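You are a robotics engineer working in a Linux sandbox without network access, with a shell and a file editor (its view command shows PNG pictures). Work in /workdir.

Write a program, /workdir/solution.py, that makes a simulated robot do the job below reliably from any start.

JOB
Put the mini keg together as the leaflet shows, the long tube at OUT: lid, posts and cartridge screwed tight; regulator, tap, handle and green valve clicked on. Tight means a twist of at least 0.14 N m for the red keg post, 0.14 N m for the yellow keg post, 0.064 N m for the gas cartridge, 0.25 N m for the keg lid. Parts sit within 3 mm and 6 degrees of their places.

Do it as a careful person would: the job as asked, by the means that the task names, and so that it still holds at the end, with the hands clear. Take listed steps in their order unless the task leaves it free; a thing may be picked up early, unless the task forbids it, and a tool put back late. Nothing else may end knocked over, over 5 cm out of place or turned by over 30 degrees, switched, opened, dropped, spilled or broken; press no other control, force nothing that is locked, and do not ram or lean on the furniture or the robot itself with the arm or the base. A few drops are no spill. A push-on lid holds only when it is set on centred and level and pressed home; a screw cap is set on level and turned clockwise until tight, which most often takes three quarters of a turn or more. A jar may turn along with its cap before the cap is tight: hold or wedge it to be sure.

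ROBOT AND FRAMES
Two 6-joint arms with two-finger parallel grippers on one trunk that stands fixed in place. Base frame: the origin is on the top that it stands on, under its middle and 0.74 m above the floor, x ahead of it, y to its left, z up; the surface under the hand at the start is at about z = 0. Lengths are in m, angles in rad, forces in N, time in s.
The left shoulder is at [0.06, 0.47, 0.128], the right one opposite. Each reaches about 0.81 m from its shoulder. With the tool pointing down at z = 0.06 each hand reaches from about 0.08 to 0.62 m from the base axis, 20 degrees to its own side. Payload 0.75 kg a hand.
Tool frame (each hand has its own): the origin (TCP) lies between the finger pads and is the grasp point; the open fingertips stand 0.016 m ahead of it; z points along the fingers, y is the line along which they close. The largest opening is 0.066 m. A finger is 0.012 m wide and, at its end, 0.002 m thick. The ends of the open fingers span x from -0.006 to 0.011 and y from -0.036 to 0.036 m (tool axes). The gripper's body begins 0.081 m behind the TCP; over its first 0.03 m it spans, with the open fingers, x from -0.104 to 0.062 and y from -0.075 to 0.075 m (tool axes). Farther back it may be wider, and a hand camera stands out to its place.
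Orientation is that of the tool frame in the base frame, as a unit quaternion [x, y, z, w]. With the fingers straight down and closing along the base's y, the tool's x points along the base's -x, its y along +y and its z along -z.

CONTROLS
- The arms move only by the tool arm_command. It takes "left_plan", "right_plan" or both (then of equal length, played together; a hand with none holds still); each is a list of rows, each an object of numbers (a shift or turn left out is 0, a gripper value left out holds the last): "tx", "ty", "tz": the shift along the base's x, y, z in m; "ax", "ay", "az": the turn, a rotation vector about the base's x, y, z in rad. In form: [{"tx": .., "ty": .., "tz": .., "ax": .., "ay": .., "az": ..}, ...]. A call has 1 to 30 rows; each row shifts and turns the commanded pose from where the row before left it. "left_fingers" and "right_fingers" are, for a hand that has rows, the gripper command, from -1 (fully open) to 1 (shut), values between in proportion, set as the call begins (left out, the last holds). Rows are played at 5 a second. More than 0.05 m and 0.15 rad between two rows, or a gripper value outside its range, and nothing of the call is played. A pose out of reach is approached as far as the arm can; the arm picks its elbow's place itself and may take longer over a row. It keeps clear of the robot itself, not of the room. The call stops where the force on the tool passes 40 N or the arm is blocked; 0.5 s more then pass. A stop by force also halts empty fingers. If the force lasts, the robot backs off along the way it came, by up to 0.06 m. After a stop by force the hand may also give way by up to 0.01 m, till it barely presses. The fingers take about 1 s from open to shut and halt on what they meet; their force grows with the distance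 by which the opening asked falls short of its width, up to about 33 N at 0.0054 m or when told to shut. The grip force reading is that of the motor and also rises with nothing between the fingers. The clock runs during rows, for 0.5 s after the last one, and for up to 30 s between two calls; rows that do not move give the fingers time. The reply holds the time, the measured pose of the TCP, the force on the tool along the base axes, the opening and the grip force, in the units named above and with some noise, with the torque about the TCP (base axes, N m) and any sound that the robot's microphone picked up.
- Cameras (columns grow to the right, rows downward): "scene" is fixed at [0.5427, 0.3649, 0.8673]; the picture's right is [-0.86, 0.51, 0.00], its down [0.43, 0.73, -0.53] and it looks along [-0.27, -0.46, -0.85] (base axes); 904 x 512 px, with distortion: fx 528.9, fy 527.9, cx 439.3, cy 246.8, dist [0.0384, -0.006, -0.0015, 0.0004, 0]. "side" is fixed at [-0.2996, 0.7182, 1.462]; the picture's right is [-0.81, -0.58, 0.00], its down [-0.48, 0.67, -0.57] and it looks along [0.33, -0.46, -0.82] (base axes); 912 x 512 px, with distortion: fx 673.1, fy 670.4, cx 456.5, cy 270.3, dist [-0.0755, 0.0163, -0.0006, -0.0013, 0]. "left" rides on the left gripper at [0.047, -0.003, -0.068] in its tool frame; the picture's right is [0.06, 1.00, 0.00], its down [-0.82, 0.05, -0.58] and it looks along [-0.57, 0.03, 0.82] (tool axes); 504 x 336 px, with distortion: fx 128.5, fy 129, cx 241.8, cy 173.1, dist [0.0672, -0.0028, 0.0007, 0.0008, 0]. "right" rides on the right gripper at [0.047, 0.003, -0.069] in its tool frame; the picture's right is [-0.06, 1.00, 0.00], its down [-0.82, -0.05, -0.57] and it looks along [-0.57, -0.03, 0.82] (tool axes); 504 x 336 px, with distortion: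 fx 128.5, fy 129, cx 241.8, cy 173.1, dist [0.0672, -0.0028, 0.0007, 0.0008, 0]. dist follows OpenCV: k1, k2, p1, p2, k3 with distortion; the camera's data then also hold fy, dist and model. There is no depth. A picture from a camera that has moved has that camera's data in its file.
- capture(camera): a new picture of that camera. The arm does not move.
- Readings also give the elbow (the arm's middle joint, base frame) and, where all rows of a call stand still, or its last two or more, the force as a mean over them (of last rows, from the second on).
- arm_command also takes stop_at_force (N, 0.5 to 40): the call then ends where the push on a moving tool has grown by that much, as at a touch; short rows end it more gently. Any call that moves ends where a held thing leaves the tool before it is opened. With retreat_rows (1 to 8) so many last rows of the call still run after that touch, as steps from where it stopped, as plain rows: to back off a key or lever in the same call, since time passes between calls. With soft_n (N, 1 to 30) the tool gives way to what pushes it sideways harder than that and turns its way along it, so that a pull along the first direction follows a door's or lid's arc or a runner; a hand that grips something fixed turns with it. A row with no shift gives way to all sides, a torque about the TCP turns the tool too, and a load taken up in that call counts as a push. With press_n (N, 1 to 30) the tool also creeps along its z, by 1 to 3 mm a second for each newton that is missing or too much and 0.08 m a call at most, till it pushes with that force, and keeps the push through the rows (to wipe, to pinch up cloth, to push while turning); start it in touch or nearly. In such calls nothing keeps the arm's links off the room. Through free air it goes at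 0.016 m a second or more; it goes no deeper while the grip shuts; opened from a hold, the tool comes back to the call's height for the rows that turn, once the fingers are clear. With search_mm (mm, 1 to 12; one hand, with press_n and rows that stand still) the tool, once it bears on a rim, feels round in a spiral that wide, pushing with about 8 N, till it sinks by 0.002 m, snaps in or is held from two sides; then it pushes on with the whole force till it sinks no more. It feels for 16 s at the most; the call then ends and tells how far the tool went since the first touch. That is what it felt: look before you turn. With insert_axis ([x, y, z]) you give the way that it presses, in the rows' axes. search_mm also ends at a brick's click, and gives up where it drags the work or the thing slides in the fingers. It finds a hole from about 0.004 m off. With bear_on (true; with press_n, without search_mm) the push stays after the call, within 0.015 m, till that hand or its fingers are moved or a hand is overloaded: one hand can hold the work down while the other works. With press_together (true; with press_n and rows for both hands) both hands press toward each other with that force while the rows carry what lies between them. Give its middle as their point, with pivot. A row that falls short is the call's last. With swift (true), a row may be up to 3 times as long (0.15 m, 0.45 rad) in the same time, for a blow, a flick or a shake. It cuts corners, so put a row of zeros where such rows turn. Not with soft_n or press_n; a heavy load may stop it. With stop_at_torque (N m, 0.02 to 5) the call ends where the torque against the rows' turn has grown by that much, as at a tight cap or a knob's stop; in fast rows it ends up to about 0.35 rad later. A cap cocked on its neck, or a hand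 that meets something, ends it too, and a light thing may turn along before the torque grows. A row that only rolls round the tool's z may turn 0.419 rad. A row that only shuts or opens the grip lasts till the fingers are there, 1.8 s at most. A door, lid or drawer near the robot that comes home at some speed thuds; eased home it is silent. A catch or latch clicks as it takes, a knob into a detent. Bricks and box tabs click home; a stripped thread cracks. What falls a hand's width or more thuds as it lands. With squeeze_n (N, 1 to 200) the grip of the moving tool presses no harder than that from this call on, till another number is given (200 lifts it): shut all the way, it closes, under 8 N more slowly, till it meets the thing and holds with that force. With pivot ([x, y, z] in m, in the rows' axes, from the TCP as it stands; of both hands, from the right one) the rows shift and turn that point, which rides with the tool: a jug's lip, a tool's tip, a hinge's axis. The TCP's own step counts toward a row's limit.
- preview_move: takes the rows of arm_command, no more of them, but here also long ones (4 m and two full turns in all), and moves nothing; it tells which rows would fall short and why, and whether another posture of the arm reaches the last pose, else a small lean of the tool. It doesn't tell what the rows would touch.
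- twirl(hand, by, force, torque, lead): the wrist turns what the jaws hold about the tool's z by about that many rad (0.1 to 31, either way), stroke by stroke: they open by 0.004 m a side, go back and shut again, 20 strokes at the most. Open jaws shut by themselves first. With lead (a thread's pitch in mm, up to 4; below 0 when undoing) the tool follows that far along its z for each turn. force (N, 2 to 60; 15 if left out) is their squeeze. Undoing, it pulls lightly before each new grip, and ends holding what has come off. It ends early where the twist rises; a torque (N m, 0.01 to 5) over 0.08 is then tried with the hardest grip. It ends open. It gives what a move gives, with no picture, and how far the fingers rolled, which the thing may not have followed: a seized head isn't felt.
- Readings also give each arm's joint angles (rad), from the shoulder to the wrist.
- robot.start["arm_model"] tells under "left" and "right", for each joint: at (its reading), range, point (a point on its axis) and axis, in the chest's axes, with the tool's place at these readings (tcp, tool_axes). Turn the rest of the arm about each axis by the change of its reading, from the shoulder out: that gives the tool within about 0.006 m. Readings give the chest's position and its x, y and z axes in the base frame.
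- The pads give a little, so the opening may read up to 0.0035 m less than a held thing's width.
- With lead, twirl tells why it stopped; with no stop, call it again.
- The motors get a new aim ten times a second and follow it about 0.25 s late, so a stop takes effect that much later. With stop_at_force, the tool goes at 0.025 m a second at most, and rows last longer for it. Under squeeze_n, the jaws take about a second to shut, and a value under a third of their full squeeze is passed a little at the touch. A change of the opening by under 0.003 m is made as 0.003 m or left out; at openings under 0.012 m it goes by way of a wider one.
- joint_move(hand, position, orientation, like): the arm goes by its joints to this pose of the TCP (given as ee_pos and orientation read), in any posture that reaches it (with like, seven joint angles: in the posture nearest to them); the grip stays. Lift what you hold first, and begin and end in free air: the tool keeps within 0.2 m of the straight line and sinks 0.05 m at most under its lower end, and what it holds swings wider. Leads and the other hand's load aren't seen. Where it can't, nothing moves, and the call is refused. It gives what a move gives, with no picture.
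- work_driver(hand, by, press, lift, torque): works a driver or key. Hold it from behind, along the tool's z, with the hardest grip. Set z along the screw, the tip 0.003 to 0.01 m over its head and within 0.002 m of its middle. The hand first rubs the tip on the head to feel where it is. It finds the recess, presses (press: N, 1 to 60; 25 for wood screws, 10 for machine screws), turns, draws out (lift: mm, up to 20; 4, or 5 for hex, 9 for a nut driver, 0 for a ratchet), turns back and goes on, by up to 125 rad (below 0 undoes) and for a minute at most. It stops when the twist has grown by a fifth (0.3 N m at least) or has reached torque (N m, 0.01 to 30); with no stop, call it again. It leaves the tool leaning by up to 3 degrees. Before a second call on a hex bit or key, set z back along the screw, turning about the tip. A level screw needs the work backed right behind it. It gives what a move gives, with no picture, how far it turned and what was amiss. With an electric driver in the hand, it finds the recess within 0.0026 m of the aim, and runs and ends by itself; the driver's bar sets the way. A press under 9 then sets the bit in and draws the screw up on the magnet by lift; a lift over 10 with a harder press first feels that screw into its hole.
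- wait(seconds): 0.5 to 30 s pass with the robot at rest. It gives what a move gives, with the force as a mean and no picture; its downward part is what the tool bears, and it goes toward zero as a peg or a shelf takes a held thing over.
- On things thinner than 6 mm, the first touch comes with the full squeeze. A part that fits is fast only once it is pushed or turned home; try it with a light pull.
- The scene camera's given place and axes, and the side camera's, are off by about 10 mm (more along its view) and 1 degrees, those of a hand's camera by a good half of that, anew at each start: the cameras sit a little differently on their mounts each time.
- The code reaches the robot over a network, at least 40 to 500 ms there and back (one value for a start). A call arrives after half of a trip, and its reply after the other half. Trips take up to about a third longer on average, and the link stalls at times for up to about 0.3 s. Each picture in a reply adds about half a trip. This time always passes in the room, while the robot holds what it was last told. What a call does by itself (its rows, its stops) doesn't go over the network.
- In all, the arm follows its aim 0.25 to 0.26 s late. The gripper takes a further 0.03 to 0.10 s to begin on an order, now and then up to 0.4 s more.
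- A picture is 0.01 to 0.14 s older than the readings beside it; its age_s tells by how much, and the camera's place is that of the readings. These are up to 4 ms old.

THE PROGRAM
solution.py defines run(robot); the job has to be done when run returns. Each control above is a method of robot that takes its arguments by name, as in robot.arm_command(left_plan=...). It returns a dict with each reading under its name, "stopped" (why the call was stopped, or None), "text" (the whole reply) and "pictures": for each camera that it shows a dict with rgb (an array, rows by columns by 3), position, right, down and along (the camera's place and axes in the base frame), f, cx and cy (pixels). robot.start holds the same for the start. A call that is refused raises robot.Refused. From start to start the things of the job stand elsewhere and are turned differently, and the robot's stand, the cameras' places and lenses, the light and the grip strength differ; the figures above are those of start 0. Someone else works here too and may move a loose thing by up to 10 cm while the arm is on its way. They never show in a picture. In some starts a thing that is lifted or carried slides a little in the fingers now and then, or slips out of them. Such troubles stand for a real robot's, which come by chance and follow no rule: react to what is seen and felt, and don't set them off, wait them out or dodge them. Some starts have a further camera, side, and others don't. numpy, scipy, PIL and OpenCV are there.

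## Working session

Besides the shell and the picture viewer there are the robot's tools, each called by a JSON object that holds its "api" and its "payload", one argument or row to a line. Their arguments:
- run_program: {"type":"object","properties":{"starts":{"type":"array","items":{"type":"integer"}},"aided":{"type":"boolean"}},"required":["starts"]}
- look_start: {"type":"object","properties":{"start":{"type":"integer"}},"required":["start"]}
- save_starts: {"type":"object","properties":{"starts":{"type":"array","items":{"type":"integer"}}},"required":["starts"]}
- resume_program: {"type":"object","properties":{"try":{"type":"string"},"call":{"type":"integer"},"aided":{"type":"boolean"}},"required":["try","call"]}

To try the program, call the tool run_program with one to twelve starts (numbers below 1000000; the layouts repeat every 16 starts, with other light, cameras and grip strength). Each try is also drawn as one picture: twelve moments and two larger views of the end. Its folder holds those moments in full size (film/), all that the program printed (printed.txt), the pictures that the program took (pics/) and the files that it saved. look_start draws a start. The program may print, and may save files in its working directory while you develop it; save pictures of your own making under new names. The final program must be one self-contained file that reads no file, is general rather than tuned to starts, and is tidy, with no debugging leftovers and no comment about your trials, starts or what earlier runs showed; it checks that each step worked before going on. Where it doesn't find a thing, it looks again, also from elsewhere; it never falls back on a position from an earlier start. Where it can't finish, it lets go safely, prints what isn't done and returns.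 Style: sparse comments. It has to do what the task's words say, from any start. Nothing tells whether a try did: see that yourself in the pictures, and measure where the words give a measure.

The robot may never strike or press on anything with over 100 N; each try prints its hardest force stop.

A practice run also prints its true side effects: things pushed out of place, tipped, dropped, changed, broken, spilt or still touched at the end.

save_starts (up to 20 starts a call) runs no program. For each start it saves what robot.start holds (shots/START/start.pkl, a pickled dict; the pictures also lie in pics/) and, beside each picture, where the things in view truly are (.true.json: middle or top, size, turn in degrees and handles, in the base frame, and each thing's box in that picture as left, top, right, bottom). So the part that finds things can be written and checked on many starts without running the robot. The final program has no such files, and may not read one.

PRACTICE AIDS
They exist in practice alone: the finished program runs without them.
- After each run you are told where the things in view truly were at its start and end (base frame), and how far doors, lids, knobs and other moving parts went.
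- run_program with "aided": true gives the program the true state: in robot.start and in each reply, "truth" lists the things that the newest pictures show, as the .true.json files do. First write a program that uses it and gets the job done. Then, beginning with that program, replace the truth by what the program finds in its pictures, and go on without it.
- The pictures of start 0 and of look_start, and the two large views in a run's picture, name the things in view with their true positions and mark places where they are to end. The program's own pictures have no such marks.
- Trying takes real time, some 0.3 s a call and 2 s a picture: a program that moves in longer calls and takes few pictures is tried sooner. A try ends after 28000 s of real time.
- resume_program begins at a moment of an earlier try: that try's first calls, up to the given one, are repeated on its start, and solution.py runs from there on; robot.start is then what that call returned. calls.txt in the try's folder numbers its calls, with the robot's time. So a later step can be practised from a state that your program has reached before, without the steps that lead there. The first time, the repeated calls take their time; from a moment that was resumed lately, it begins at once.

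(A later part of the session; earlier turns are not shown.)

```bash
cd /workdir; ls runs/067_start112 | head; head -c 1500 runs/067_start112/calls.txt; echo; tail -n 70 runs/067_start112/calls.txt | cut -c1-200
```

```text
calls.txt
film
film.png
pics
printed.txt
solution.py
1 0.1 s capture
2 0.5 s capture
3 1.6 s joint_move
4 4.5 s arm_command
5 5.4 s joint_move
6 7.8 s arm_command
7 8.0 s capture
8 10.5 s arm_command
9 10.7 s capture
10 13.7 s arm_command
11 13.9 s capture
12 17.7 s arm_command
13 17.9 s capture
14 23.4 s arm_command
15 23.6 s capture
16 30.9 s arm_command
17 31.0 s capture
18 37.4 s arm_command
19 37.5 s capture
20 40.5 s arm_command
21 40.6 s capture
22 43.6 s arm_command
23 43.8 s capture
24 50.7 s arm_command
25 53.0 s arm_command
26 53.2 s capture
27 56.8 s arm_command
28 57.0 s capture
29 63.9 s arm_command
30 67.8 s arm_command
31 68.0 s capture
32 70.5 s arm_command
33 70.7 s capture
34 74.1 s arm_command
35 74.2 s capture
36 80.4 s arm_command
37 80.5 s capture
38 83.9 s arm_command
39 84.1 s capture
40 91.7 s arm_command
41 94.8 s arm_command
42 94.9 s capture
43 100.7 s arm_command
44 100.8 s capture
45 107.0 s arm_command
46 107.1 s capture
47 113.7 s arm_command
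48 113.9 s capture
49 116.3 s arm_command
50 116.4 s capture
51 121.2 s arm_command
52 121.3 s capture
53 126.2 s arm_command
54 126.4 s capture
55 128.7 s arm_command
56 128.8 s capture
57 131.4 s arm_command
58 131.6 s capture
59 134.2 s arm_command
60 134.3 s capture
61 136.7 s arm_command
62 136.9 s capture
63 141.5 s arm_command
64 141.6 s capture
65 143.6 s arm_command
66 143.8 s capture
67 146.3 s arm_command
68 146.5 s capture
69 149.1 s arm_command
70 149.2 s capture
71 151.8 s arm_command
72 152.0 s capture
73 154.0 s arm_command
74 154.1 s captur
615 1121.2 s arm_command
616 1122.2 s arm_command
617 1124.3 s arm_command
618 1124.5 s capture
619 1124.7 s capture
620 1129.5 s arm_command
621 1131.7 s arm_command
622 1131.9 s capture
623 1137.1 s arm_command
624 1137.2 s capture
625 1140.6 s arm_command
626 1140.8 s capture
627 1161.0 s arm_command
628 1164.9 s arm_command
629 1165.1 s capture
630 1166.9 s arm_command
631 1167.1 s capture
632 1169.2 s arm_command
633 1169.3 s capture
634 1170.6 s arm_command
635 1171.7 s arm_command
636 1173.4 s arm_command
637 1174.4 s arm_command
638 1175.5 s arm_command
639 1176.6 s arm_command
640 1178.7 s arm_command
641 1178.8 s capture
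642 1183.4 s arm_command
643 1183.5 s capture
644 1186.2 s arm_command
645 1187.2 s arm_command
646 1189.3 s arm_command
647 1194.8 s arm_command
648 1195.0 s capture
649 1197.4 s arm_command
650 1197.6 s capture
651 1199.6 s arm_command
652 1199.8 s capture
653 1201.1 s arm_command
654 1202.2 s arm_command
655 1203.3 s arm_command
656 1204.3 s arm_command
657 1205.4 s arm_command
658 1206.5 s arm_command
659 1207.5 s arm_command
660 1208.4 s arm_command
661 1209.5 s arm_command
662 1210.6 s arm_command
663 1211.5 s arm_command
664 1212.3 s arm_command
665 1213.4 s arm_command
666 1214.5 s arm_command
667 1215.3 s arm_command
668 1216.2 s arm_command
669 1217.3 s arm_command
670 1218.4 s arm_command
671 1219.3 s arm_command
672 1220.1 s arm_command
673 1221.2 s arm_command
674 1222.3 s arm_command
675 1223.2 s arm_command
676 1224.0 s arm_command
677 1225.1 s arm_command
678 1226.2 s arm_command
679 1227.0 s arm_command
680 1227.9 s arm_command
681 1229.0 s arm_command
682 1230.1 s arm_command
683 1231.0 s arm_command
684 1231.8 s arm_command
```

```bash
cd /workdir && cat src/40_arm.py src/80_handle.py
```

```text
# ---------------------------------------------------------------- moving

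SAG = np.array([0., -2.2, -2., 0., 0., 0.]) * 1e-3
FRICTION = np.array([2., 1.3, 1.4, 2., 2., 2.]) * 1e-3
STIFFNESS = np.array([100., 250., 240., 75., 130., 40.])
FINE_SHARE = np.array([2., 1.5, 2.5, 12., 12., 12.]) * 1e-3
STEERING = np.array([1., 0.01, 0.5, 1., 1., 1.])
FINE_GAIN = np.array([1., 2., 1.2, 0.9, 0.9, 0.9])
ROW_SHIFT, ROW_TURN = 0.048, 0.145
JOINT_COST = np.array([2.5, 2.5, 2., 1., 1.2, 0.8])


def usable(q, spare=0.):
    with np.errstate(invalid='ignore'):
        inside = ((q > JOINT_LOW + spare) & (q < JOINT_HIGH - spare)).all(-1)
        return inside & (q[..., 4] < 1.94 + 0.11 * np.cos(q[..., 5]) - spare)


def effort(a, b):
    return norm((a - b) * JOINT_COST)


class Arm:
    def __init__(self, world, side):
        self.world, self.side = world, side
        start = world.reading
        model = start['arm_model'][side]
        axes = np.array(model['axis'])
        self.signs = np.array([1, 1, 1, -1, 1, -1]) if axes[0, 2] < 0 else np.ones(6)
        self.signs[0] = np.sign(axes[0, 2])
        self.shoulder = np.round(np.add(model['point'][1], start['chest position']), 3)
        self.facing = -np.sign(self.shoulder[1]) * 0.7
        self.aim = self.nominal(self.angles(model['at']))
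        self.told_mount = inverse(self.aim) @ Picture(start['pictures'][side]).pose
        self.seen_mount = self.told_mount
        self.errors = np.zeros(17)
        self.trim = np.zeros((2, 6))
        self.aim_known = False
        self.load = self.grip = self.plan = None

    def read(self, name):
        return np.array(self.world.reading[f'{self.side}_{name}'])

    def angles(self, reading):
        return np.delete(reading, 2) * self.signs

    @property
    def q(self):
        """The joint angles, sharpened by the finer reading of the tool's position."""
        q = self.angles(self.read('joint angles'))
        J = jacobian(q)[:3]
        miss = self.read('ee_pos') - self.nominal(q)[:3, 3]
        return q + J.T @ np.linalg.solve(J @ J.T + 0.02 * np.eye(3), miss)

    @property
    def aim_angles(self):
        return unchain(frame(p=-self.shoulder) @ self.aim)

    @property
    def opening(self):
        return float(self.read('opening'))

    @property
    def pose(self):
        return self.tool(self.q)

    def nominal(self, q):
        return frame(p=self.shoulder) @ chain(q)[0]

    # errors: joint offsets (6), give under the arm's weight (2), base shift (3), camera mount (6)

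    def bent(self, q, errors):
        give = np.zeros(np.shape(q))
        give[..., 1:3] = weight_moments(q) * errors[6:8]
        return errors[:6] + give

    def tool(self, q, errors=None):
        errors = self.errors if errors is None else errors
        return frame(p=self.shoulder + errors[8:11]) @ chain(q + self.bent(q, errors))[0]

    def mount(self, errors=None):
        return nudged(self.seen_mount, (self.errors if errors is None else errors)[11:], TIP)

    def solve(self, T):
        true = unchain(frame(p=-self.shoulder - self.errors[8:11]) @ T)
        return true - self.bent(true - self.errors[:6], self.errors)

    def reaches(self, q, spare=0.):
        return usable(q - self.facing * np.eye(6)[0], spare)

    def look(self):
        data = self.world.call('capture', camera=self.side)['pictures'][self.side]
        picture = Picture(data)
        picture.arm, picture.q, picture.opening = self, self.q, self.opening
        self.place_camera(picture)
        mask_fingers(picture, picture.tool, picture.opening)
        other = self.world.other(self)
        picture.hands = [(hand_hulls(other.opening), other.pose)]
        picture.loads = [(arm.load.kind.bodies, arm.pose @ arm.grip) for arm in self.world.arms if arm.load]
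        return picture

    def look_from(self, q, opening=None):
        """A picture from joint angles, or from as far as the arm gets toward them."""
        try:
            self.travel(q, 2, opening)
        except Trouble as trouble:  # dev: except Trouble:
            note('LOOK_FROM', trouble)
            self.relax()
        return self.look()

    def place_camera(self, picture):
        picture.tool = self.tool(picture.q)
        picture.pose = picture.tool @ self.mount()

    def lead(self, q, sense):
        """How far the motors' aim has to run ahead of joints that move this way."""
        loads = np.r_[1, weight_moments(q), 1, 1, 1]
        trim = (self.trim[0] * (1 - sense) + self.trim[1] * (1 + sense)) / 2
        return (SAG + FRICTION * sense) * loads + np.eye(6)[1] * 2e-3 * sense + trim

    def send(self, aims, opening=None, **options):
        """Plays tool frames as rows. Returns whether they ended at a stop that was asked for."""
        rows = []
        for T in aims:
            step = difference(self.aim, T, self.aim[:3, 3])
            count = int(max(norm(step[:3]) / ROW_SHIFT, norm(step[3:]) / ROW_TURN)) + 1
            rows += [dict(zip(('tx', 'ty', 'tz', 'ax', 'ay', 'az'), (step / count).tolist()))] * count
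            self.aim = T
        if opening is not None:
            options[f'{self.side}_fingers'] = float(np.clip(1 - 2 * opening / WIDE, -1, 1))
        for first in range(0, len(rows), 30):
            reply = self.world.call('arm_command', **{f'{self.side}_plan': rows[first:first + 30]}, **options)
            if reply['stopped']:
                for arm in self.world.arms:
                    arm.guess_aim()
                if 'torque grew' in reply['stopped']:
                    self.aim = self.nominal(self.q)
                elif not any(words in reply['stopped'] for words in ('it sank', 'as was asked')):
                    raise Trouble(reply['stopped'])
                return True
            if 'out of reach' in reply['text']:
                self.guess_aim()
                if first + 30 < len(rows):
                    raise Trouble('out of reach')
        return False

    def guess_aim(self):
        """Takes it that the robot holds the pose at which the hand hangs freely."""
        self.aim, self.aim_known = self.nominal(self.q + self.lead(self.q, 0)), False

    def follow(self, path, rest=1, learn=0., force=0., play=2e-3, **options):
        """Goes through joint angles, a row each, bearing down with a force.

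        learn is the share of the final miss that later moves allow for."""
        behind, aims = self.q, []
        for q in path:
            behind = np.clip(behind, q - play, q + play)
            give = -force * jacobian(q, TIP)[2] / STIFFNESS if force else 0
            sense = np.clip((q - behind + give) / play, -1, 1)
            aims.append(q + give + self.lead(q, sense))
        stopped = self.send(self.nominal(np.array(aims + aims[-1:] * rest)), **options)
        short = np.clip(path[-1] - self.q, -0.012, 0.012)
        self.trim += learn * short * np.array([(sense < -0.9) + 0.5 * (sense > 0.9),
                                               (sense > 0.9) + 0.5 * (sense < -0.9)])
        return stopped

    def line(self, start, goal, step=0.01, step_turn=0.08):
        """Tool frames along the straight way, without its start."""
        way = difference(start, goal, start[:3, 3])
        count = int(max(norm(way[:3]) / step, norm(way[3:]) / step_turn)) + 1
        return np.array([nudged(start, way * (k + 1) / count, start[:3, 3]) for k in range(count)])

    def slide(self, goal, step=0.008, within=0.013, **options):
        path = self.solve(self.line(self.pose, goal, step))
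        if not self.reaches(path, -0.1).all():
            raise Trouble('out of reach')
        self.follow(np.vstack([path[:-1], (path[-2:].mean(0) + path[-1]) / 2, path[-1]]), 2, **options)
        if norm((self.pose - goal)[:3, 3]) > 0.004: note('SHORT', (self.pose - goal)[:3, 3] * 1e3, within * 1e3)
        if norm((self.pose - goal)[:3, 3]) > within:
            self.aim_known = False
            raise BadGrip('something holds the hand up')

    def within_reach(self, T):
        """The frame T, if need be with the hand tipped toward the shoulder about the fingertips."""
        tip = carry(T, TIP)
        axis = unit(np.cross(tip - self.shoulder, UP))
        tipped = [nudged(T, np.r_[0, 0, 0, axis * angle * DEG], tip) for angle in (0, 2, -2, 5, -5, 10, -10, 20)]
        return next((T for T in tipped if self.reaches(self.solve(T), -0.05)), T)

    def withdraw(self, distance):
        self.slide(self.within_reach(self.pose @ shift(z=-distance)))

    def fix_aim(self):
        """Makes the pose that the robot holds known again. The hand has to be in free air."""
        q = self.q
        T = self.nominal(q + self.lead(q, 0))
        v = rotvec(T[:3, :3])
        quaternion = np.r_[unit(v) * np.sin(norm(v) / 2), np.cos(norm(v) / 2)]
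        try:
            self.world.call('joint_move', hand=self.side, position=T[:3, 3].tolist(),
                            orientation=quaternion.tolist(), like=self.read('joint angles').tolist())
        except Trouble:
            return
        self.aim, self.aim_known = T, True

    def travel(self, goal, rest=1, opening=None):
        """Goes to joint angles on a way that clears everything known, slowly where it is close."""
        if not self.aim_known and self.room(self.q) > 0.025:
            self.fix_aim()
        stops, path = self.route(self.q, goal, max(opening or 0, self.opening)), []
        for a, b in zip(stops, stops[1:]):
            q = np.linspace(a, b, int(effort(a, b) / 0.1) + 3)
            T = self.tool(q)
            steps = np.array([difference(A, B, A[:3, 3]) for A, B in zip(T, T[1:])])
            pace = np.clip(self.room(q[1:]) + 0.002, 0.01, 0.03 if self.load else 0.044)
            rows = np.r_[0, np.cumsum(np.maximum((norm(steps[:, :3]) + 0.06 * norm(steps[:, 3:])) / pace,
                                                 norm(steps[:, 3:]) / 0.135))]
            times = np.r_[np.linspace(0, rows[-1], int(rows[-1]) + 2)[1:-1], max(rows[-1] - 0.2, 0), rows[-1]]
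            path += list(a + (b - a) * np.interp(times, rows, np.linspace(0, 1, len(q)))[:, None])
        self.trim *= 0.5
        self.follow(path, rest, opening=opening)
        if rest and np.abs(self.q - goal).max() > 0.018:
            self.aim_known = False

    def route(self, start, goal, opening):
        """The shortest clear way over raised and random stops, checked lazily."""
        ends, dice = np.array([start, goal]), self.world.dice
        at_ends = self.room(ends, opening) - 2.5 * MM
        T = self.tool(ends)
        backed = [shift(z=up) @ T @ shift(z=-back) for up in (0, 0.03, 0.08, 0.15) for back in (0, 0.05)]
        nodes = self.solve(np.vstack(backed[1:]))
        for margin, count in ((0.025, 0), (0.025, 40), (0.02, 150), (0.012, 150), (0.005, 300)):

            def spare(q):
                need = np.minimum((at_ends + 1.6 * margin * effort(q[:, None], ends)).min(1), margin)
                return self.room(q, opening) - need

            def clear(a, b):
                return spare(np.linspace(a, b, int(effort(a, b) / 0.05) + 3)).min() >= 0

            if not count and clear(start, goal):
                return ends
            mixed = start + (goal - start) * np.clip(dice.uniform(-0.5, 1.5, (count, 1)), 0, 1)
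            noise = (dice.normal(size=(count, 6)) - np.eye(6)[1]) * dice.uniform(0.03, 0.45, (count, 1))
            tried = np.vstack([nodes, mixed + noise])
            tried = tried[self.reaches(tried)]
            stops = shortest_way(np.vstack([ends, tried[spare(tried) > 0]]), clear) if len(tried) else None
            if stops is not None:
                return stops
        raise Trouble('no clear way')

    def balls(self, q, opening=None):
        """Centres and radii of balls that cover the hand, the load and the links."""
        hand = hand_balls(self.opening if opening is None else opening)
        _, elbow, wrist = chain(q + self.bent(q, self.errors))
        corner = (turn(Z, q[..., 0]) @ turn(Y, q[..., 1]))[..., 2] * UPPER_ARM[2]
        links = [wrist + (elbow - wrist) * k / 6 for k in range(1, 7)] + [corner * k for k in (0.6, 0.8, 1)]
        centres = [carry(self.tool(q), hand[:, :3]), np.stack(links, -2) + self.shoulder]
        return np.concatenate(centres, -2), np.r_[hand[:, 3], np.full(len(links), 0.04)]

    def room(self, q, opening=None, ignore=()):
        """The least distance from the arm, and from what it holds, to anything else."""
        centres, radii = self.balls(q, opening)
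        if self.load:
            skin = carry(self.tool(q) @ self.grip, self.load.kind.skin)
            centres, radii = np.concatenate([centres, skin], -2), np.r_[radii, np.zeros(skin.shape[-2])]
        return self.world.room(centres, radii, self, (self.load, *ignore))

    def correction(self, miss, point, weight, share=FINE_SHARE):
        """The change of the motors' aim that makes up for a small miss, mostly with the light wrist joints."""
        J = jacobian(self.q, point) * weight[:, None]
        return FINE_GAIN * np.linalg.solve(J.T @ J + np.diag(1 / share ** 2), J.T @ (weight * miss))

    def settle(self, goal, point, within=0.5 * MM, height=1 * MM, tries=5):
        """Brings a point of the tool to where goal puts it."""
        weight = 2.5 / np.array([within, within, height, 0.02, 0.02, 0.04])
        for _ in range(tries):
            miss = difference(self.pose, goal, carry(self.pose, point))
            if norm(miss[:2]) < within and (np.abs(miss * weight) < 2.5).all():
                break
            self.send([self.nominal(self.aim_angles + self.correction(miss, point, weight))] * 2)

    def dip(self, point, height, force=None):
        """Takes a point of the tool to a height by the shoulder alone, which keeps it over its spot.

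        With a force it pushes no harder than that; else the way has to be free."""
        for _ in range(8):
            q, aim = self.q, self.aim_angles
            lever = -jacobian(q, point)[2, 1]
            way = (carry(self.pose, point)[2] - height) / lever
            sense = np.sign(way)
            edge = q[1] + self.lead(q, sense)[1]
            most = max(force * lever / STIFFNESS[1], 0.01) if force else np.inf
            if abs(way) * lever < 0.8 * MM or force and (way < 0 or aim[1] - edge > 0.85 * most):
                break
            share = min(way + sense * max(sense * (aim[1] - edge), 0), most)
            self.send(self.nominal(aim + np.eye(6)[1] * (edge + share * np.c_[[0.5, 1, 1]] - aim[1])))
            if not force and sense * (self.q[1] - q[1]) > 0.002:
                self.trim[int(sense > 0), 1] += 0.8 * (self.aim_angles - self.q - self.lead(q, sense))[1]
        return carry(self.pose, point)[2]

    def touch(self, point, spot):
        """Lets a point of the tool down through a spot in small steps; whether it met something there.

        A touch shows in how far the shoulder lags behind its aim, taken as a force at the point."""
        q, aim = self.q, self.aim_angles
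        lever, edge = -jacobian(q, point)[2, 1], self.lead(q, 1)[1]
        aim[1], lags = q[1] + edge + MM / lever, [0.8]
        weight, share = 2.5 / np.array([0.4 * MM, 0.4 * MM, 1.5 * MM, 0.02, 0.02, 0.04]), FINE_SHARE * STEERING
        log = []  # dev
        for count in itertools.count():
            miss = (spot - carry(self.pose, point)) * [1, 1, 0]
            steer = count < 24 and count % 3 < 2 and norm(miss) > 0.6 * MM and carry(self.pose, point)[2] > spot[2] - MM
            if steer:
                aim += 0.7 * self.correction(np.r_[miss, 0, 0, 0], point, weight, share)
            else:
                aim[1] += 1.1 * MM / lever
            self.send([self.nominal(aim)])
            lag, above = (aim[1] - self.q[1] - edge) * STIFFNESS[1] / lever, carry(self.pose, point)[2] - spot[2]
            log.append(f'{"s" * int(steer)}{above * 1e3:.1f}/{lag:.1f}/{norm((spot - carry(self.pose, point))[:2]) * 1e3:.1f}')  # dev
            if above > 2 * MM:
                lags.append(lag)
            if above < -3 * MM or lag > (9 if above > 2 * MM else np.mean(lags) + 3):
                note('touch', ' '.join(log), above >= -3 * MM)
                return above >= -3 * MM

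    def set_fingers(self, opening, squeeze=200.):
        self.send([self.aim], opening, squeeze_n=squeeze)

    def press(self, q, point, force):
        """Has a point of the tool, which is held up at q, press down with a force."""
        give = -force * jacobian(q, point)[2] / STIFFNESS
        self.send([self.nominal(q + give + self.lead(q, np.clip(give / 0.002, -1, 1)))] * 3)

    def feel_in(self, force):
        """Feels round for a hole and presses into it. Where none is found, a stop ends the push."""
        if not self.send([self.aim] * 3, press_n=force, search_mm=3, insert_axis=[0, 0, -1]):
            self.send([shift(z=-0.01) @ self.aim], stop_at_force=2)

    def relax(self):
        before = self.read('ee_pos')
        self.follow([self.q])
        if norm(self.read('ee_pos') - before) > 0.007:
            self.guess_aim()


def shortest_way(nodes, clear):
    """From nodes[0] to nodes[1] over links that pass clear()."""
    cost = effort(nodes[:, None], nodes) + 0.5
    checked = set()
    for _ in range(150):
        total, came = cost[0].copy(), np.zeros(len(nodes), int)
        for _ in range(4):
            via = total[:, None] + cost
            better = via.min(0) < total
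            came, total = np.where(better, via.argmin(0), came), np.minimum(total, via.min(0))
        if not np.isfinite(total[1]):
            return None
        way = [1]
        while way[0]:
            way.insert(0, came[way[0]])
        for a, b in zip(way, way[1:]):
            if (a, b) not in checked and not clear(nodes[a], nodes[b]):
                cost[a, b] = cost[b, a] = np.inf
                break
            checked.add((a, b))
        else:
            return nodes[way]
    return None


class World:
    """The robot and everything that it knows of."""

    def __init__(self, robot):
        self.robot, self.reading = robot, robot.start
        self.dice, self.snaps, self.tried = np.random.default_rng(0), 0, []
        self.arms = [Arm(self, side) for side in ('right', 'left')]
        fixtures = [drum(50, 0, 60), drum(32, 0, 1000), box((690, -900, 0), (900, 900, 900)),
                    box((-300, -900, 0), (900, -640, 900))]
        for arm in self.arms:
            foot = frame(p=arm.shoulder * [1, 1, 0])
            fixtures += [drum(112, 0, 22, foot), drum(65, 0, 150, foot)]
        self.things = [obstacle('stand and walls', *fixtures)]

    def call(self, control, **arguments):
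        try:
            reply = getattr(self.robot, control)(**arguments)
        except self.robot.Refused as refusal:
            raise Trouble(f'{control} was refused: {refusal}') from None
        if 'clock' in reply:
            self.reading = reply
        self.snaps += 'snap' in str(reply.get('heard'))
        if reply.get('heard'): note('HEARD', reply['heard'])
        return reply

    def other(self, arm):
        return self.arms[arm is self.arms[0]]

    def room(self, centres, radii, arm, ignore=()):
        least = np.minimum(centres[..., 2] - radii, 0.1)
        flat = centres.reshape(-1, 3)
        low, high = flat.min(0), flat.max(0)
        for thing in self.things:
            for solid in thing.kind.solids if thing not in ignore else ():
                middle = carry(thing.pose, solid.place[:3, 3])
                if norm(middle - np.clip(middle, low, high)) < norm(solid.half) + 0.08:
                    least = np.minimum(least, solid.distance(centres, thing.pose) - radii)
        others, sizes = self.other(arm).balls(self.other(arm).q)
        for centre, size in zip(others[::4], sizes[::4]):
            if self.other(arm) not in ignore and norm(centre - np.clip(centre, low, high)) < 0.2:
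                least = np.minimum(least, norm(centres - centre) - radii - size - 0.04)
        return least.min(-1)
# ---------------------------------------------------------------- handling parts

HELD_DOUBT = np.array([1.1 * MM, 0.3 * MM, 1.1 * MM, 0.015, 0.02, 0.05])
SLID_DOUBT = np.array([4 * MM, 0.3 * MM, 4 * MM, 0.015, 0.15, 0.05])
# Small and shiny parts are easily mistaken, so a slide of theirs has to fit that much better.
SLIDE_PROOF = {POPPET: 1.7, SHORT_TUBE: 1.35, LONG_TUBE: 1.4, VALVE: 1.3, GASKET: 1.3}


class Hands(Scene):
    """Takes parts up and sets them down."""

    def sight_load(self, pictures):
        """Checks how the part lies in the fingers of the hand that took the last picture."""
        arm, tool, both = pictures[-1].arm, pictures[-1].tool, len(pictures) > 1
        kind, plan = arm.load.kind, arm.plan
        T, about = tool @ plan.grip, carry(plan.grip, plan.point)
        edges = edges_of(kind, blockers_of(self.near(T[:3, 3], [arm.load], 0.03)))
        axes = T[:3, :3] @ plan.axes
        doubt = np.sqrt(HELD_DOUBT * SLID_DOUBT) if both else HELD_DOUBT
        fit = Fit(pictures, edges, T, plan.point, doubt, (2.5, 2, 1.5), axes, (0.1 * MM, 0.001))
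        x, z, tilt = grid(span(9, 1.5) * MM, span(9, 1.5) * MM, span(24, 3) * DEG).T
        moves = tool @ shift(x, 0, z) @ frame(turn(Y, tilt), about) @ frame(p=-about) @ inverse(tool)
        slid = max((Fit(pictures, edges, T, plan.point, SLID_DOUBT, (2, 1.5, 1.5), axes, start=start)
                    for start in (tool @ arm.grip, *likeliest(pictures, edges, T, moves))), key=lambda fit: fit.score)
        note('load', len(pictures), fit.score, difference(plan.grip, inverse(tool) @ fit.pose, about) * 1e3,
             'slid', slid.score, difference(plan.grip, inverse(tool) @ slid.pose, about) * 1e3, arm.opening * 1e3)
        if slid.score > max(fit.score, 0.1) * SLIDE_PROOF.get(kind, 1.1) * (1 if both else 1.1):
            fit = slid
            note('SLID')
        arm.grip, plan.seen = inverse(tool) @ fit.pose, fit.score
        return fit

    def recheck(self, part, pictures):
        before = part.pose  # dev
        score, edges = refit(part, pictures, blockers_of(self.near(part.middle, [part], 0.05)), part in self.seated)
        if part not in self.seated:
            sunk = grounded(self.world, part)[0][2, 3] - part.pose[2, 3]
            part.pose = shift(z=max(sunk - 3.5 * MM, 0)) @ part.pose
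        note('fit', score, edges, difference(before, part.pose, part.middle) * 1e3)
        shown('pick', pictures[-1], (part.kind, part.pose))
        if score < POSSIBLE and edges < CRISP:
            raise Trouble(f'the {part.kind.name} is not where it was')

    def close_in(self, part, plan):
        """Brings the open fingers round a part, looking at it on the way."""
        arm, pictures = plan.arm, []
        blockers = blockers_of(self.near(part.middle, [part], 0.05))

        def room():
            goal = (part.pose if part in self.seated else grounded(self.world, part)[0]) @ plan.tool
            return arm.room(arm.solve(goal @ shift(z=[0, -BACK_OFF])), plan.opening, [part]).min()

        def look():
            pictures.append(arm.look())
            self.recheck(part, pictures)
            note('room', room() * 1e3, least * 1e3)
            if room() < least:
                raise Trouble(f'the {part.kind.name} has moved out of this grasp')
            return part.pose @ plan.tool

        goal, least = part.pose @ plan.tool, min(room(), 0) - 2.5 * MM
        aside = arm.solve(goal @ frame(p=ring(0.04, 8, -0.05)[2:7]))
        aside = aside[arm.reaches(aside, 0.02)]
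        eyes = (arm.tool(aside) @ arm.mount())[:, :3, 3]
        free = [not hidden(eye, part.middle + ring(0.008, 4), blockers).any() for eye in eyes]
        aside = aside[free][arm.room(aside[free]) > 0.012] if any(free) else []
        if len(aside):
            arm.travel(aside[effort(aside, arm.q).argmin()], 2, plan.opening)
            goal = look()
        arm.travel(arm.solve(arm.within_reach(goal @ shift(z=-BACK_OFF))), 2, plan.opening)
        arm.slide(look() @ shift(z=-0.01))
        goal = look()
        arm.settle(goal @ shift(z=-0.01), TIP, 0.7 * MM, 2 * MM, 2)
        arm.slide(goal)
        arm.settle(goal, TIP, 0.7 * MM, 1 * MM, 2)

    def grip(self, part, plan, squeeze):
        arm = plan.arm
        arm.set_fingers(0, squeeze)
        note('shut', arm.opening * 1e3, plan.width * 1e3, arm.read('grasp_force'))
        if not -5.5 * MM < arm.opening - plan.width < 2.5 * MM:
            raise Trouble(f'the fingers missed the {part.kind.name}')
        grip = inverse(arm.pose) @ part.pose
        plan.grip = shift(y=-carry(grip, plan.point)[1]) @ grip
        plan.held, part.taken_from = arm.opening, part.pose
        arm.load, arm.grip, arm.plan = part, plan.grip, plan

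    def pick(self, part, plan):
        arm = plan.arm
        park(self.world.other(arm))
        pose, rise = grounded(self.world, part)
        _, play = play_at(arm, part, pose[None] @ plan.tool, np.array([plan.width]), rise)
        plan.opening = min(plan.width + play, WIDE)
        self.world.tried.append(pose @ plan.tool)
        self.close_in(part, plan)
        self.grip(part, plan, part.kind.squeeze)
        arm.slide(arm.within_reach(shift(z=rise + 0.01) @ arm.pose))
        picture = arm.look()  # dev
        shown('held', picture, (part.kind, self.sight_load([picture]).pose))  # dev: self.sight_load([arm.look()])

    def let_go(self, arm):
        part = arm.load
        part.pose = arm.pose @ arm.grip
        arm.load = None
        arm.set_fingers(arm.plan.width + (PLAY if part.kind in TUBES else RELEASE))
        arm.withdraw(BACK_OFF)

    def put_down(self, arm, pose):
        arm.travel(arm.solve(arm.within_reach(shift(z=0.025) @ pose @ inverse(arm.grip))), 2)
        self.sight_load([arm.look()])
        low = carry(pose, arm.load.kind.skin)[:, 2].min()
        arm.slide(arm.within_reach(shift(z=-low) @ pose @ inverse(arm.grip)), step=0.005)
        self.let_go(arm)

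    def set_aside(self, arm):
        part, plan = arm.load, arm.plan
        rests, topples = [part.taken_from], part.kind is LONG_TUBE
        if topples:
            rests += [LONG_TUBE.rests[1] @ spin(roll) @ frame(plan.axes.T) for roll in (0, np.pi)]
        poses = np.array([pose for rest in rests for pose in table_poses(self.world, part, rest)])
        tools = shift(z=3 * MM) @ poses @ inverse(arm.grip)
        costs = (access_cost(arm, tools, np.full(len(poses), plan.width), PLAY, [UP * 0.025], [part])
                 + 8 * topples * (poses[:, 2, 2] > 0.95))
        self.put_down(arm, poses[costs.argmin()] if np.isfinite(costs.min()) else part.taken_from)

    def free_hand(self, arm, rise=0.02):
        """After a mishap: notes whether the hand has lost its part, and backs it away from things."""
        arm.relax()
        part = arm.load
        if part and arm.opening < 2.5 * MM:
            part.pose, arm.load = arm.pose @ arm.grip, None
            over_keg = norm((part.middle - self.keg.middle)[:2]) < 0.09 and part.middle[2] > DECK * MM / 2
            part.pose = shift(z=over_keg * DECK * MM + 0.01 - part.middle[2]) @ part.pose
        if arm.load:
            arm.slide(arm.within_reach(shift(z=rise) @ arm.pose))
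        elif arm.room(arm.q) < 0.02:
            arm.set_fingers(min(arm.opening + PLAY, WIDE))
            arm.withdraw(BACK_OFF)

    def choose(self, part, places, yaw_cost):
        """The best grasp that also serves at the seat; the part is moved first where that helps."""
        arms, kind = self.world.arms, part.kind
        for moves_left in (2, 1, 0):
            picks = {arm: pick_costs(arm, part) for arm in arms}
            plan = cheapest(best_transfer(arm, kind, picks[arm], places[arm], yaw_cost) for arm in arms)
            note('====', kind.name, plan.arm.side, 'cost', plan.cost, 'lean', plan.lean / DEG, 'depth', plan.depth * 1e3,
                 'at', plan.point * 1e3, 'yaw', plan.yaw / DEG)
            if plan.cost < 7 or not moves_left:
                break
            cost, first, pose = way_round(self.world, part, picks, places, yaw_cost)
            if not cost + 2 < plan.cost:
                break
            note('relay', cost, first.cost, first.arm.side, first.lean / DEG, pose[:3, 3] * 1e3)
            self.pick(part, first)
            self.put_down(first.arm, pose)
        if not np.isfinite(plan.cost):
            raise Trouble(f'no way to take the {kind.name}')
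        return plan
```

View /workdir/runs/067_start112/film.png

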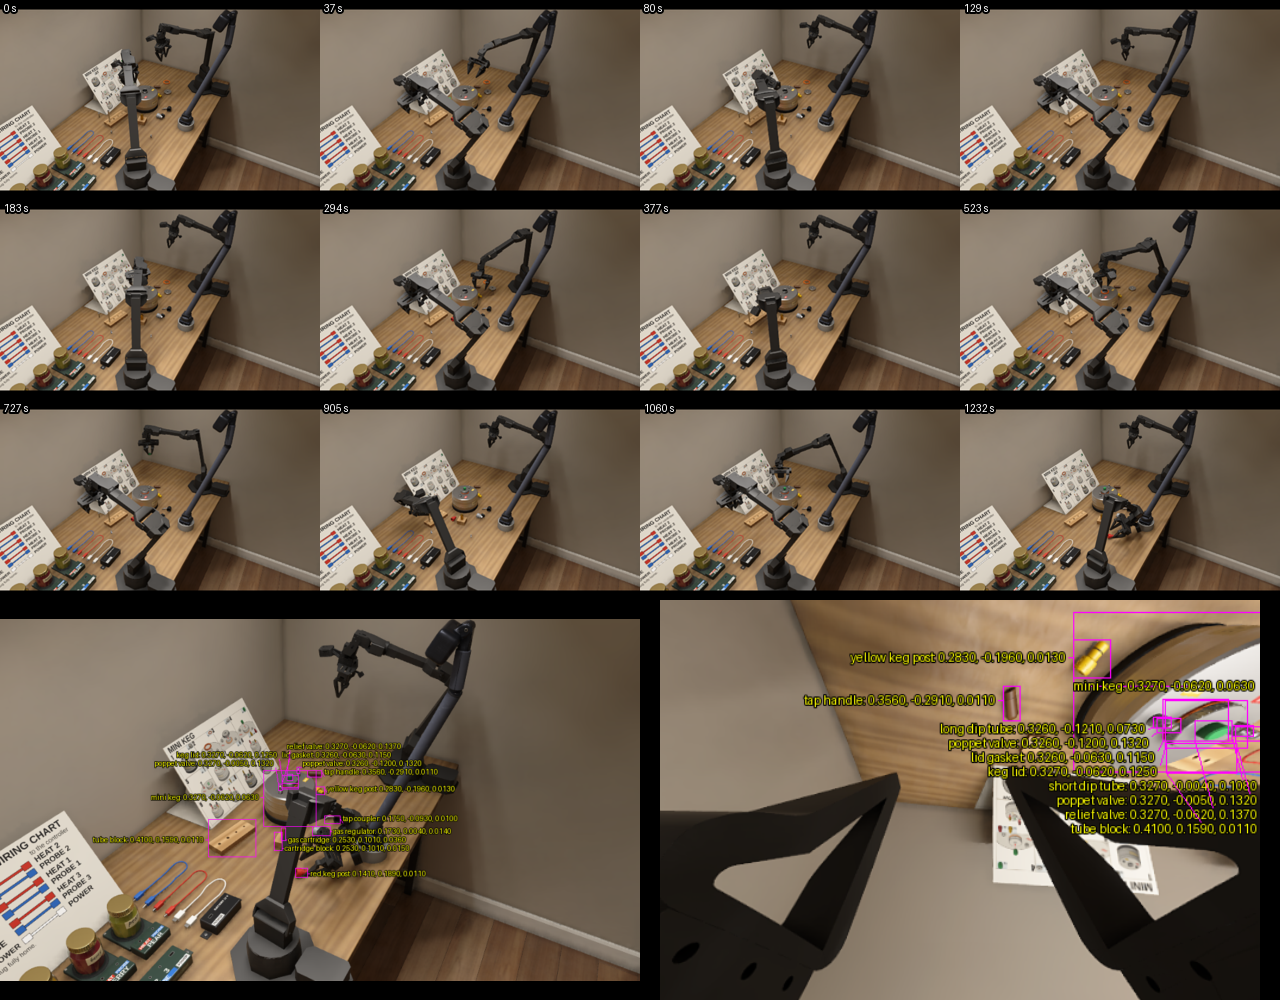

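View /workdir/runs/067_start118/film.png

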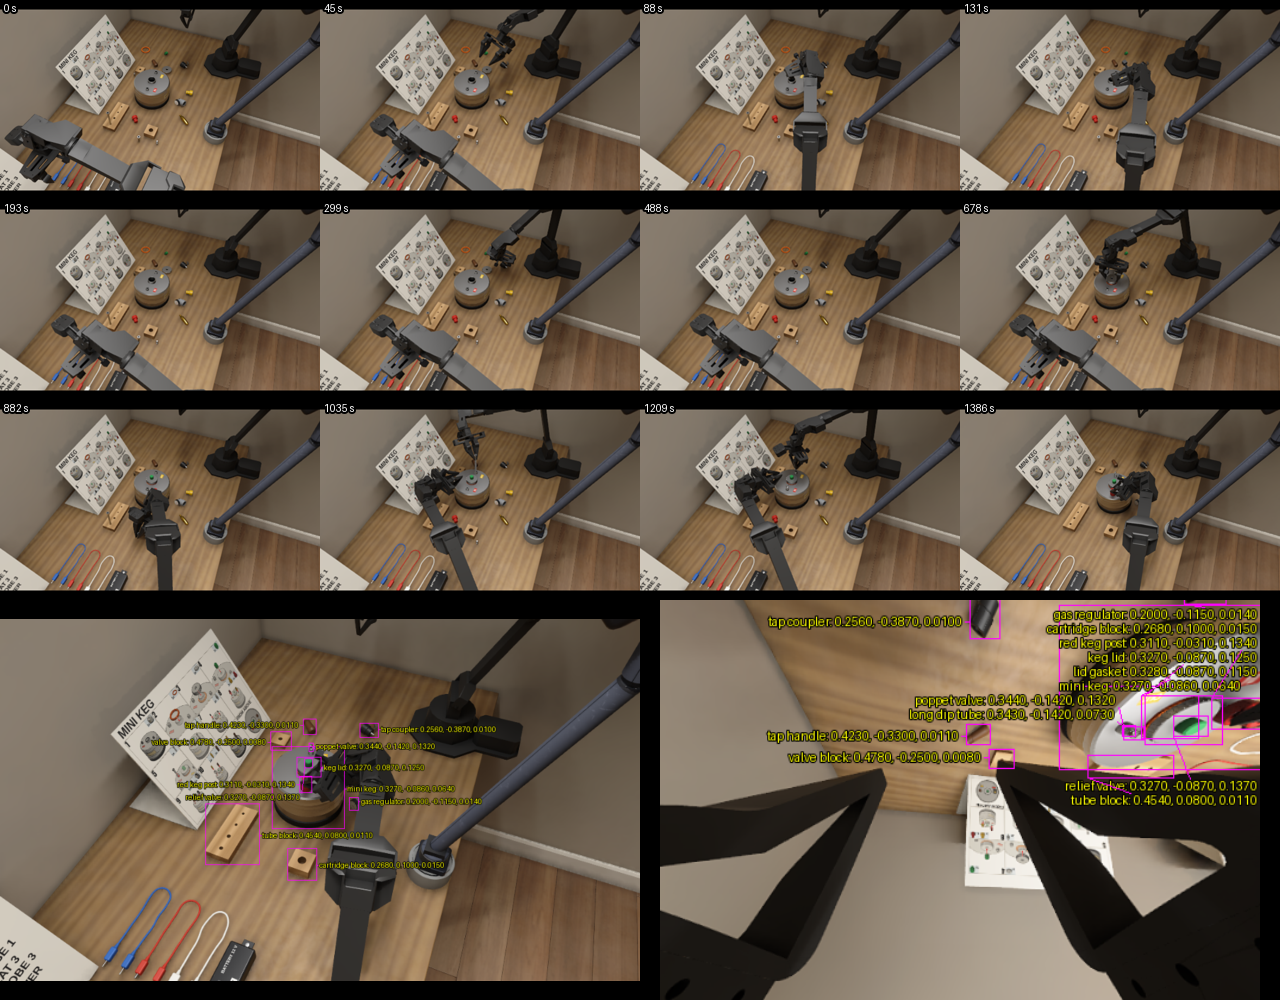

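```bash
cd /workdir && ls runs/067_start112/pics | tail -24 | tr '\n' ' '; echo; ls runs/067_start118/pics | tail -24 | tr '\n' ' '; echo; tail -n 85 runs/067_start118/calls.txt | awk '{printf "%s:%s:%s ", $1,$2,substr($4,1,3)}' | fold -w 200; echo; cat dev/sheet.py; cat dev/wrap.py; cat runs/067_start112/pics/$(ls runs/067_start112/pics | grep json | tail -1)
```

```text
673_right.json 673_right.png 676_right.json 676_right.png 678_right.json 678_right.png 680_right.json 680_right.png 683_left.json 683_left.png 685_left.json 685_left.png 687_left.json 687_left.png 696_left.json 696_left.png 698_left.json 698_left.png 703_left.json 703_left.png 705_left.json 705_left.png 707_left.json 707_left.png 
659_right.json 659_right.png 661_right.json 661_right.png 664_left.json 664_left.png 667_left.json 667_left.png 669_left.json 669_left.png 674_left.json 674_left.png 678_right.json 678_right.png 679_left.json 679_left.png 681_right.json 681_right.png 682_left.json 682_left.png 691_right.json 691_right.png 692_left.json 692_left.png 
593:1233.6:cap 594:1234.2:cap 595:1236.1:arm 596:1237.4:arm 597:1239.7:arm 598:1240.2:cap 599:1240.8:cap 600:1246.2:arm 601:1248.7:arm 602:1249.1:cap 603:1253.1:arm 604:1253.5:cap 605:1257.5:arm 606:1
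257.9:cap 607:1265.5:arm 608:1269.3:arm 609:1269.7:cap 610:1272.5:arm 611:1273.0:cap 612:1275.4:arm 613:1275.9:cap 614:1278.2:arm 615:1279.5:arm 616:1281.1:arm 617:1283.4:arm 618:1283.8:cap 619:1291.4
:arm 620:1292.5:arm 621:1297.8:arm 622:1298.3:cap 623:1298.9:cap 624:1301.7:arm 625:1302.1:cap 626:1302.8:cap 627:1305.0:arm 628:1306.5:arm 629:1307.8:arm 630:1309.2:arm 631:1310.6:arm 632:1311.9:arm 
633:1313.2:arm 634:1315.6:arm 635:1316.0:cap 636:1316.7:cap 637:1319.0:arm 638:1320.3:arm 639:1321.7:arm 640:1323.0:arm 641:1324.4:arm 642:1325.7:arm 643:1327.2:arm 644:1328.8:arm 645:1330.3:arm 646:1
331.8:arm 647:1333.4:arm 648:1334.9:arm 649:1336.4:arm 650:1338.0:arm 651:1339.5:arm 652:1341.4:arm 653:1342.7:arm 654:1344.0:arm 655:1346.6:arm 656:1347.9:arm 657:1349.5:arm 658:1352.0:arm 659:1353.3
:arm 660:1354.8:arm 661:1357.4:arm 662:1358.7:arm 663:1360.1:arm 664:1362.2:arm 665:1363.5:arm 666:1364.9:arm 667:1367.0:arm 668:1368.4:arm 669:1369.7:arm 670:1371.8:arm 671:1373.2:arm 672:1374.5:arm 
673:1376.7:arm 674:1378.0:arm 675:1382.6:arm 676:1383.9:arm 677:1386.0:arm 
import sys; sys.path.insert(0,'/workdir/dev')
from lib import *
# usage: sheet.py rundir [from [to [pattern]]]
run=glob.glob('/workdir/runs/'+sys.argv[1]+'*')[0]; a=int(sys.argv[2]) if len(sys.argv)>2 else 0; b=int(sys.argv[3]) if len(sys.argv)>3 else 99999
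fs=[f for f in sorted(glob.glob(run+'/my/*'+(sys.argv[4] if len(sys.argv)>4 else '')+'*.png')) if a<=int(os.path.basename(f)[:4])<=b][:15]
if fs: montage([cv2.imread(f)[...,::-1] for f in fs],3 if len(fs)>4 else 2); print(len(fs))
"""dev entry: the real run() with logging, truth lines and a state saved after each step"""
import sys; sys.path.insert(0,'/workdir/dev')
import lib
from lib import *
Thing.__str__=lambda p:(lambda t:'err '+str(np.round((p.middle-t['centre'])*1e3).astype(int).tolist())+f' tilt {t["tilt"]:.0f}' if t else '')(truth_of(p.kind,p.middle))
_complete=Bench.complete; _init=Bench.__init__; _recover=Bench.recover; _sits=Bench.sits
def save(B,k): dump(dict(w=B.world,B=B,n=ROBOT[0].n,k=k),f'state{k}.pkl'); note('SAVED',k,'t',float(B.world.reading['clock']))
def complete(B,step):
    _complete(B,step)
    if step.thread: say_truth(step.kind,carry(B.keg.pose,step.seat[:3,3]))
    save(B,len(B.done))
def init(B,w): _init(B,w); save(B,0)
_load=Bench.sight_load; _mark=Bench.mark_seated; EXTRA=[0]
def case(name,**k):
    os.makedirs('cases',exist_ok=True); dump(dict(truth=getattr(ROBOT[0],'truth',[]),**k),f'cases/{ROBOT[0].n:04}_{name}.pkl')
def sits(B,part,step,pictures):
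    case('sits',B=B,part=part,k=STEPS.index(step),pictures=pictures)
    r=_sits(B,part,step,pictures); say_truth(step.kind,carry(B.keg.pose,step.seat[:3,3])); return r
def load(B,pictures):
    case('load',B=B,pictures=pictures); return _load(B,pictures)
def mark(B,part,step):
    if EXTRA[0] and step.kind in (SHORT_TUBE,LONG_TUBE,POPPET):
        note('EXTRA'); B.sits(part,step,close_views(B.world,carry(B.keg.pose@part.seat,UP*part.kind.height)))
    _mark(B,part,step)
Bench.sight_load=load; Bench.mark_seated=mark
Bench.complete=complete; Bench.__init__=init; Bench.sits=sits
@guarded
def whole(robot):
    os.system('cp -r /workdir/src src'); lib.run(robot)
def rest_of(path,last=13):
    @guarded
    def run(robot):
        S=resumed(robot,glob.glob('/workdir/runs/'+path)[0]); B=S['B']; B.__class__=Bench
        B.done=dict(zip(STEPS,B.seated))
        for t in B.world.things:
            if t.kind.name=='leaflet': t.kind=LEAFLET
        try:
            for _ in range(16):
                left=[s for s in STEPS[:last] if s not in B.done]
                if left: B.complete(left[0])
        except Trouble as e: print('Stopped',e)
        clear_away(B.world,B)
    return run
{"position": [0.1184, 0.1631, 0.1086], "right": [0.6037, -0.7909, 0.1001], "down": [-0.7483, -0.6055, -0.271], "along": [0.2748, 0.0888, -0.9574], "f": 128.5, "cx": 241.8, "cy": 173.1, "fy": 129.0, "dist": [0.0672, -0.0028, 0.0007, 0.0008, 0], "model": "radial", "age_s": 0.115}
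```

```bash
cd /workdir && cat > solution.py <<'EOF'
import numpy as np
def show(tag, r):
    print(tag, r.get('stopped'), '|', r['text'][:420].replace('\n', ' '))
    print('   ', np.round(r['left_ee_pos'], 4), np.round(r['left_joint angles'], 3), r['left_opening'], r['left_wrist_force'])
def run(robot):
    r = robot.start
    print(r['text'][:1500])
    show('still', robot.arm_command(left_plan=[{}] * 2))
    show('up', robot.arm_command(left_plan=[{'tz': 0.005}] * 4))
    show('up', robot.arm_command(left_plan=[{'tz': 0.01}] * 4))
    robot.capture(camera='scene'); robot.capture(camera='left')
EOF
python - <<'EOF'
import cv2,glob,numpy as np
fs=['runs/067_start112/pics/%s_left.png'%n for n in (696,698,703,705,707)]+['runs/067_start112/film/'+sorted(__import__('os').listdir('runs/067_start112/film'))[-1]]
ims=[cv2.resize(cv2.imread(f),(504,336)) for f in fs]
cv2.imwrite('tmp/a.png',np.vstack([np.hstack(ims[:3]),np.hstack(ims[3:])]))
EOF
ls runs/067_start112/film
```

```text
00_0s.png
01_37s.png
02_80s.png
03_129s.png
04_183s.png
05_294s.png
06_377s.png
07_523s.png
08_727s.png
09_905s.png
10_1060s.png
11_1232s.png
```

{"api": "resume_program", "payload": {
  "try": "067_start112",
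  "call": 657
}}

```text
start 112: the program ran to its end; ended at 1210 s after 5 calls; force stops 0; side effects: none; picture: runs/068_start112/film.png
truly, at the start (base frame, m): mini keg middle [0.326, -0.062, 0.063], turned -90.0 degrees; short dip tube middle [0.519, 0.19, 0.018], turned -118.0 degrees; long dip tube middle [0.419, 0.212, 0.057], turned -100.0 degrees; poppet valve middle [0.361, 0.274, 0.013], turned -21.0 degrees; poppet valve middle [0.138, 0.19, 0.013], turned 131.0 degrees; lid gasket middle [0.328, -0.399, 0.003], turned 13.0 degrees; keg lid middle [0.258, -0.274, 0.007], turned 99.0 degrees; relief valve middle [0.459, -0.069, 0.009], turned 28.0 degrees; red keg post middle [0.312, 0.104, 0.013], turned -96.0 degrees; yellow keg post middle [0.283, -0.196, 0.013], turned 162.0 degrees; gas regulator middle [0.173, 0.004, 0.014], turned 138.0 degrees; tap coupler middle [0.175, -0.093, 0.01], turned -13.0 degrees; tap handle middle [0.356, -0.291, 0.011], turned -148.0 degrees; gas cartridge middle [0.253, 0.101, 0.036], turned -80.0 degrees; cartridge block middle [0.253, 0.101, 0.015], turned -80.0 degrees; tube block middle [0.41, 0.159, 0.011], turned -100.0 degrees
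truly, at the end (base frame, m): mini keg middle [0.327, -0.062, 0.063], turned -90.0 degrees; short dip tube middle [0.327, -0.004, 0.108], turned -90.0 degrees; long dip tube middle [0.326, -0.121, 0.073], turned -41.0 degrees; poppet valve middle [0.327, -0.005, 0.132], turned 83.0 degrees; poppet valve middle [0.326, -0.12, 0.132], turned 103.0 degrees; lid gasket middle [0.326, -0.063, 0.115], turned -122.0 degrees; keg lid middle [0.327, -0.062, 0.125], turned -18.0 degrees; relief valve middle [0.327, -0.062, 0.137], turned -61.0 degrees; red keg post middle [0.141, 0.189, 0.011], turned -77.0 degrees; yellow keg post middle [0.283, -0.196, 0.013], turned 162.0 degrees; gas regulator middle [0.173, 0.004, 0.014], turned 138.0 degrees; tap coupler middle [0.175, -0.093, 0.01], turned -13.0 degrees; tap handle middle [0.356, -0.291, 0.011], turned -148.0 degrees; gas cartridge middle [0.253, 0.101, 0.036], turned -80.0 degrees; cartridge block middle [0.253, 0.101, 0.015], turned -80.0 degrees; tube block middle [0.41, 0.159, 0.011], turned -99.0 degrees
clock: 1205.4
left_ee_pos: [0.1372, 0.1676, 0.0377]
left_orientation: [0.858, 0.286, 0.414, -0.106]
left_wrist_force: [0.9, 0.9, -2.4]
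left_torque: [-0.07, -0.01, -0.09]
left_opening: 0.0538
left_grasp_force: 0.1
left_joint angles: [1.705, 0.424, 0.0, 1.934, -0.63, 1.475, -0.499]
left_elbow: [0.036, 0.2941, 0.3772]
right_ee_pos: [0.3239, -0.4226, 0.3112]
right_orientation: [-0.087, 0.986, 0.011, 0.143]
right_wrist_force: [1.6, -0.1, 1.4]
right_torque: [0.0, 0.07, 0.02]
right_opening: 0.0657
right_grasp_force: 0.0
right_joint angles: [0.183, -0.454, 0.0, 1.758, -0.005, 1.55, 0.005]
right_elbow: [-0.017, -0.4841, 0.4241]
right joints allow a turn about the tool's z of: [2.967, -2.967]
chest position: [-0.0, 0.0001, 0.128]
chest axes: [[1.0, 0.0, 0.0], [0.0, 1.0, 0.0], [0.0, 0.0, 1.0]]
still None | clock: 1206.5 left_ee_pos: [0.1364, 0.1677, 0.0379] left_orientation: [0.858, 0.286, 0.413, -0.106] left_wrist_force: [0.4, 0.1, -2.0] left_mean force: [0.23, 0.35, -2.48] left_torque: [-0.06, 0.07, -0.09] left_opening: 0.0538 left_grasp_force: 0.0 left_joint angles: [1.707, 0.424, 0.0, 1.934, -0.63, 1.477, -0.499] left_elbow: [0.036, 0.2941, 0.3772] right_ee_pos: [0.3239, -0.4226, 0.3111] right_orientation: [-0.087,
    [0.1364 0.1677 0.0379] [ 1.707  0.424  0.     1.934 -0.63   1.477 -0.499] 0.0538 [0.4, 0.1, -2.0]
up None | clock: 1208.0 left_ee_pos: [0.1362, 0.1684, 0.0566] left_orientation: [0.857, 0.285, 0.415, -0.107] left_wrist_force: [0.2, 0.8, -2.8] left_torque: [-0.09, 0.01, -0.07] left_opening: 0.0538 left_grasp_force: 0.0 left_joint angles: [1.709, 0.382, 0.0, 1.923, -0.627, 1.522, -0.529] left_elbow: [0.0369, 0.3041, 0.384] right_ee_pos: [0.3239, -0.4225, 0.3111] right_orientation: [-0.087, 0.986, 0.011, 0.143] right_wrist_fo
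    [0.1362 0.1684 0.0566] [ 1.709  0.382  0.     1.923 -0.627  1.522 -0.529] 0.0538 [0.2, 0.8, -2.8]
up None | clock: 1209.4 left_ee_pos: [0.1357, 0.1676, 0.095] left_orientation: [0.858, 0.284, 0.414, -0.107] left_wrist_force: [-0.8, -0.9, -2.4] left_torque: [-0.09, 0.04, -0.05] left_opening: 0.0538 left_grasp_force: 0.1 left_joint angles: [1.71, 0.304, 0.0, 1.89, -0.627, 1.613, -0.597] left_elbow: [0.0399, 0.3249, 0.3971] right_ee_pos: [0.3238, -0.4225, 0.311] right_orientation: [-0.087, 0.986, 0.011, 0.143] right_wrist_for
    [0.1357 0.1676 0.095 ] [ 1.71   0.304  0.     1.89  -0.627  1.613 -0.597] 0.0538 [-0.8, -0.9, -2.4]
```

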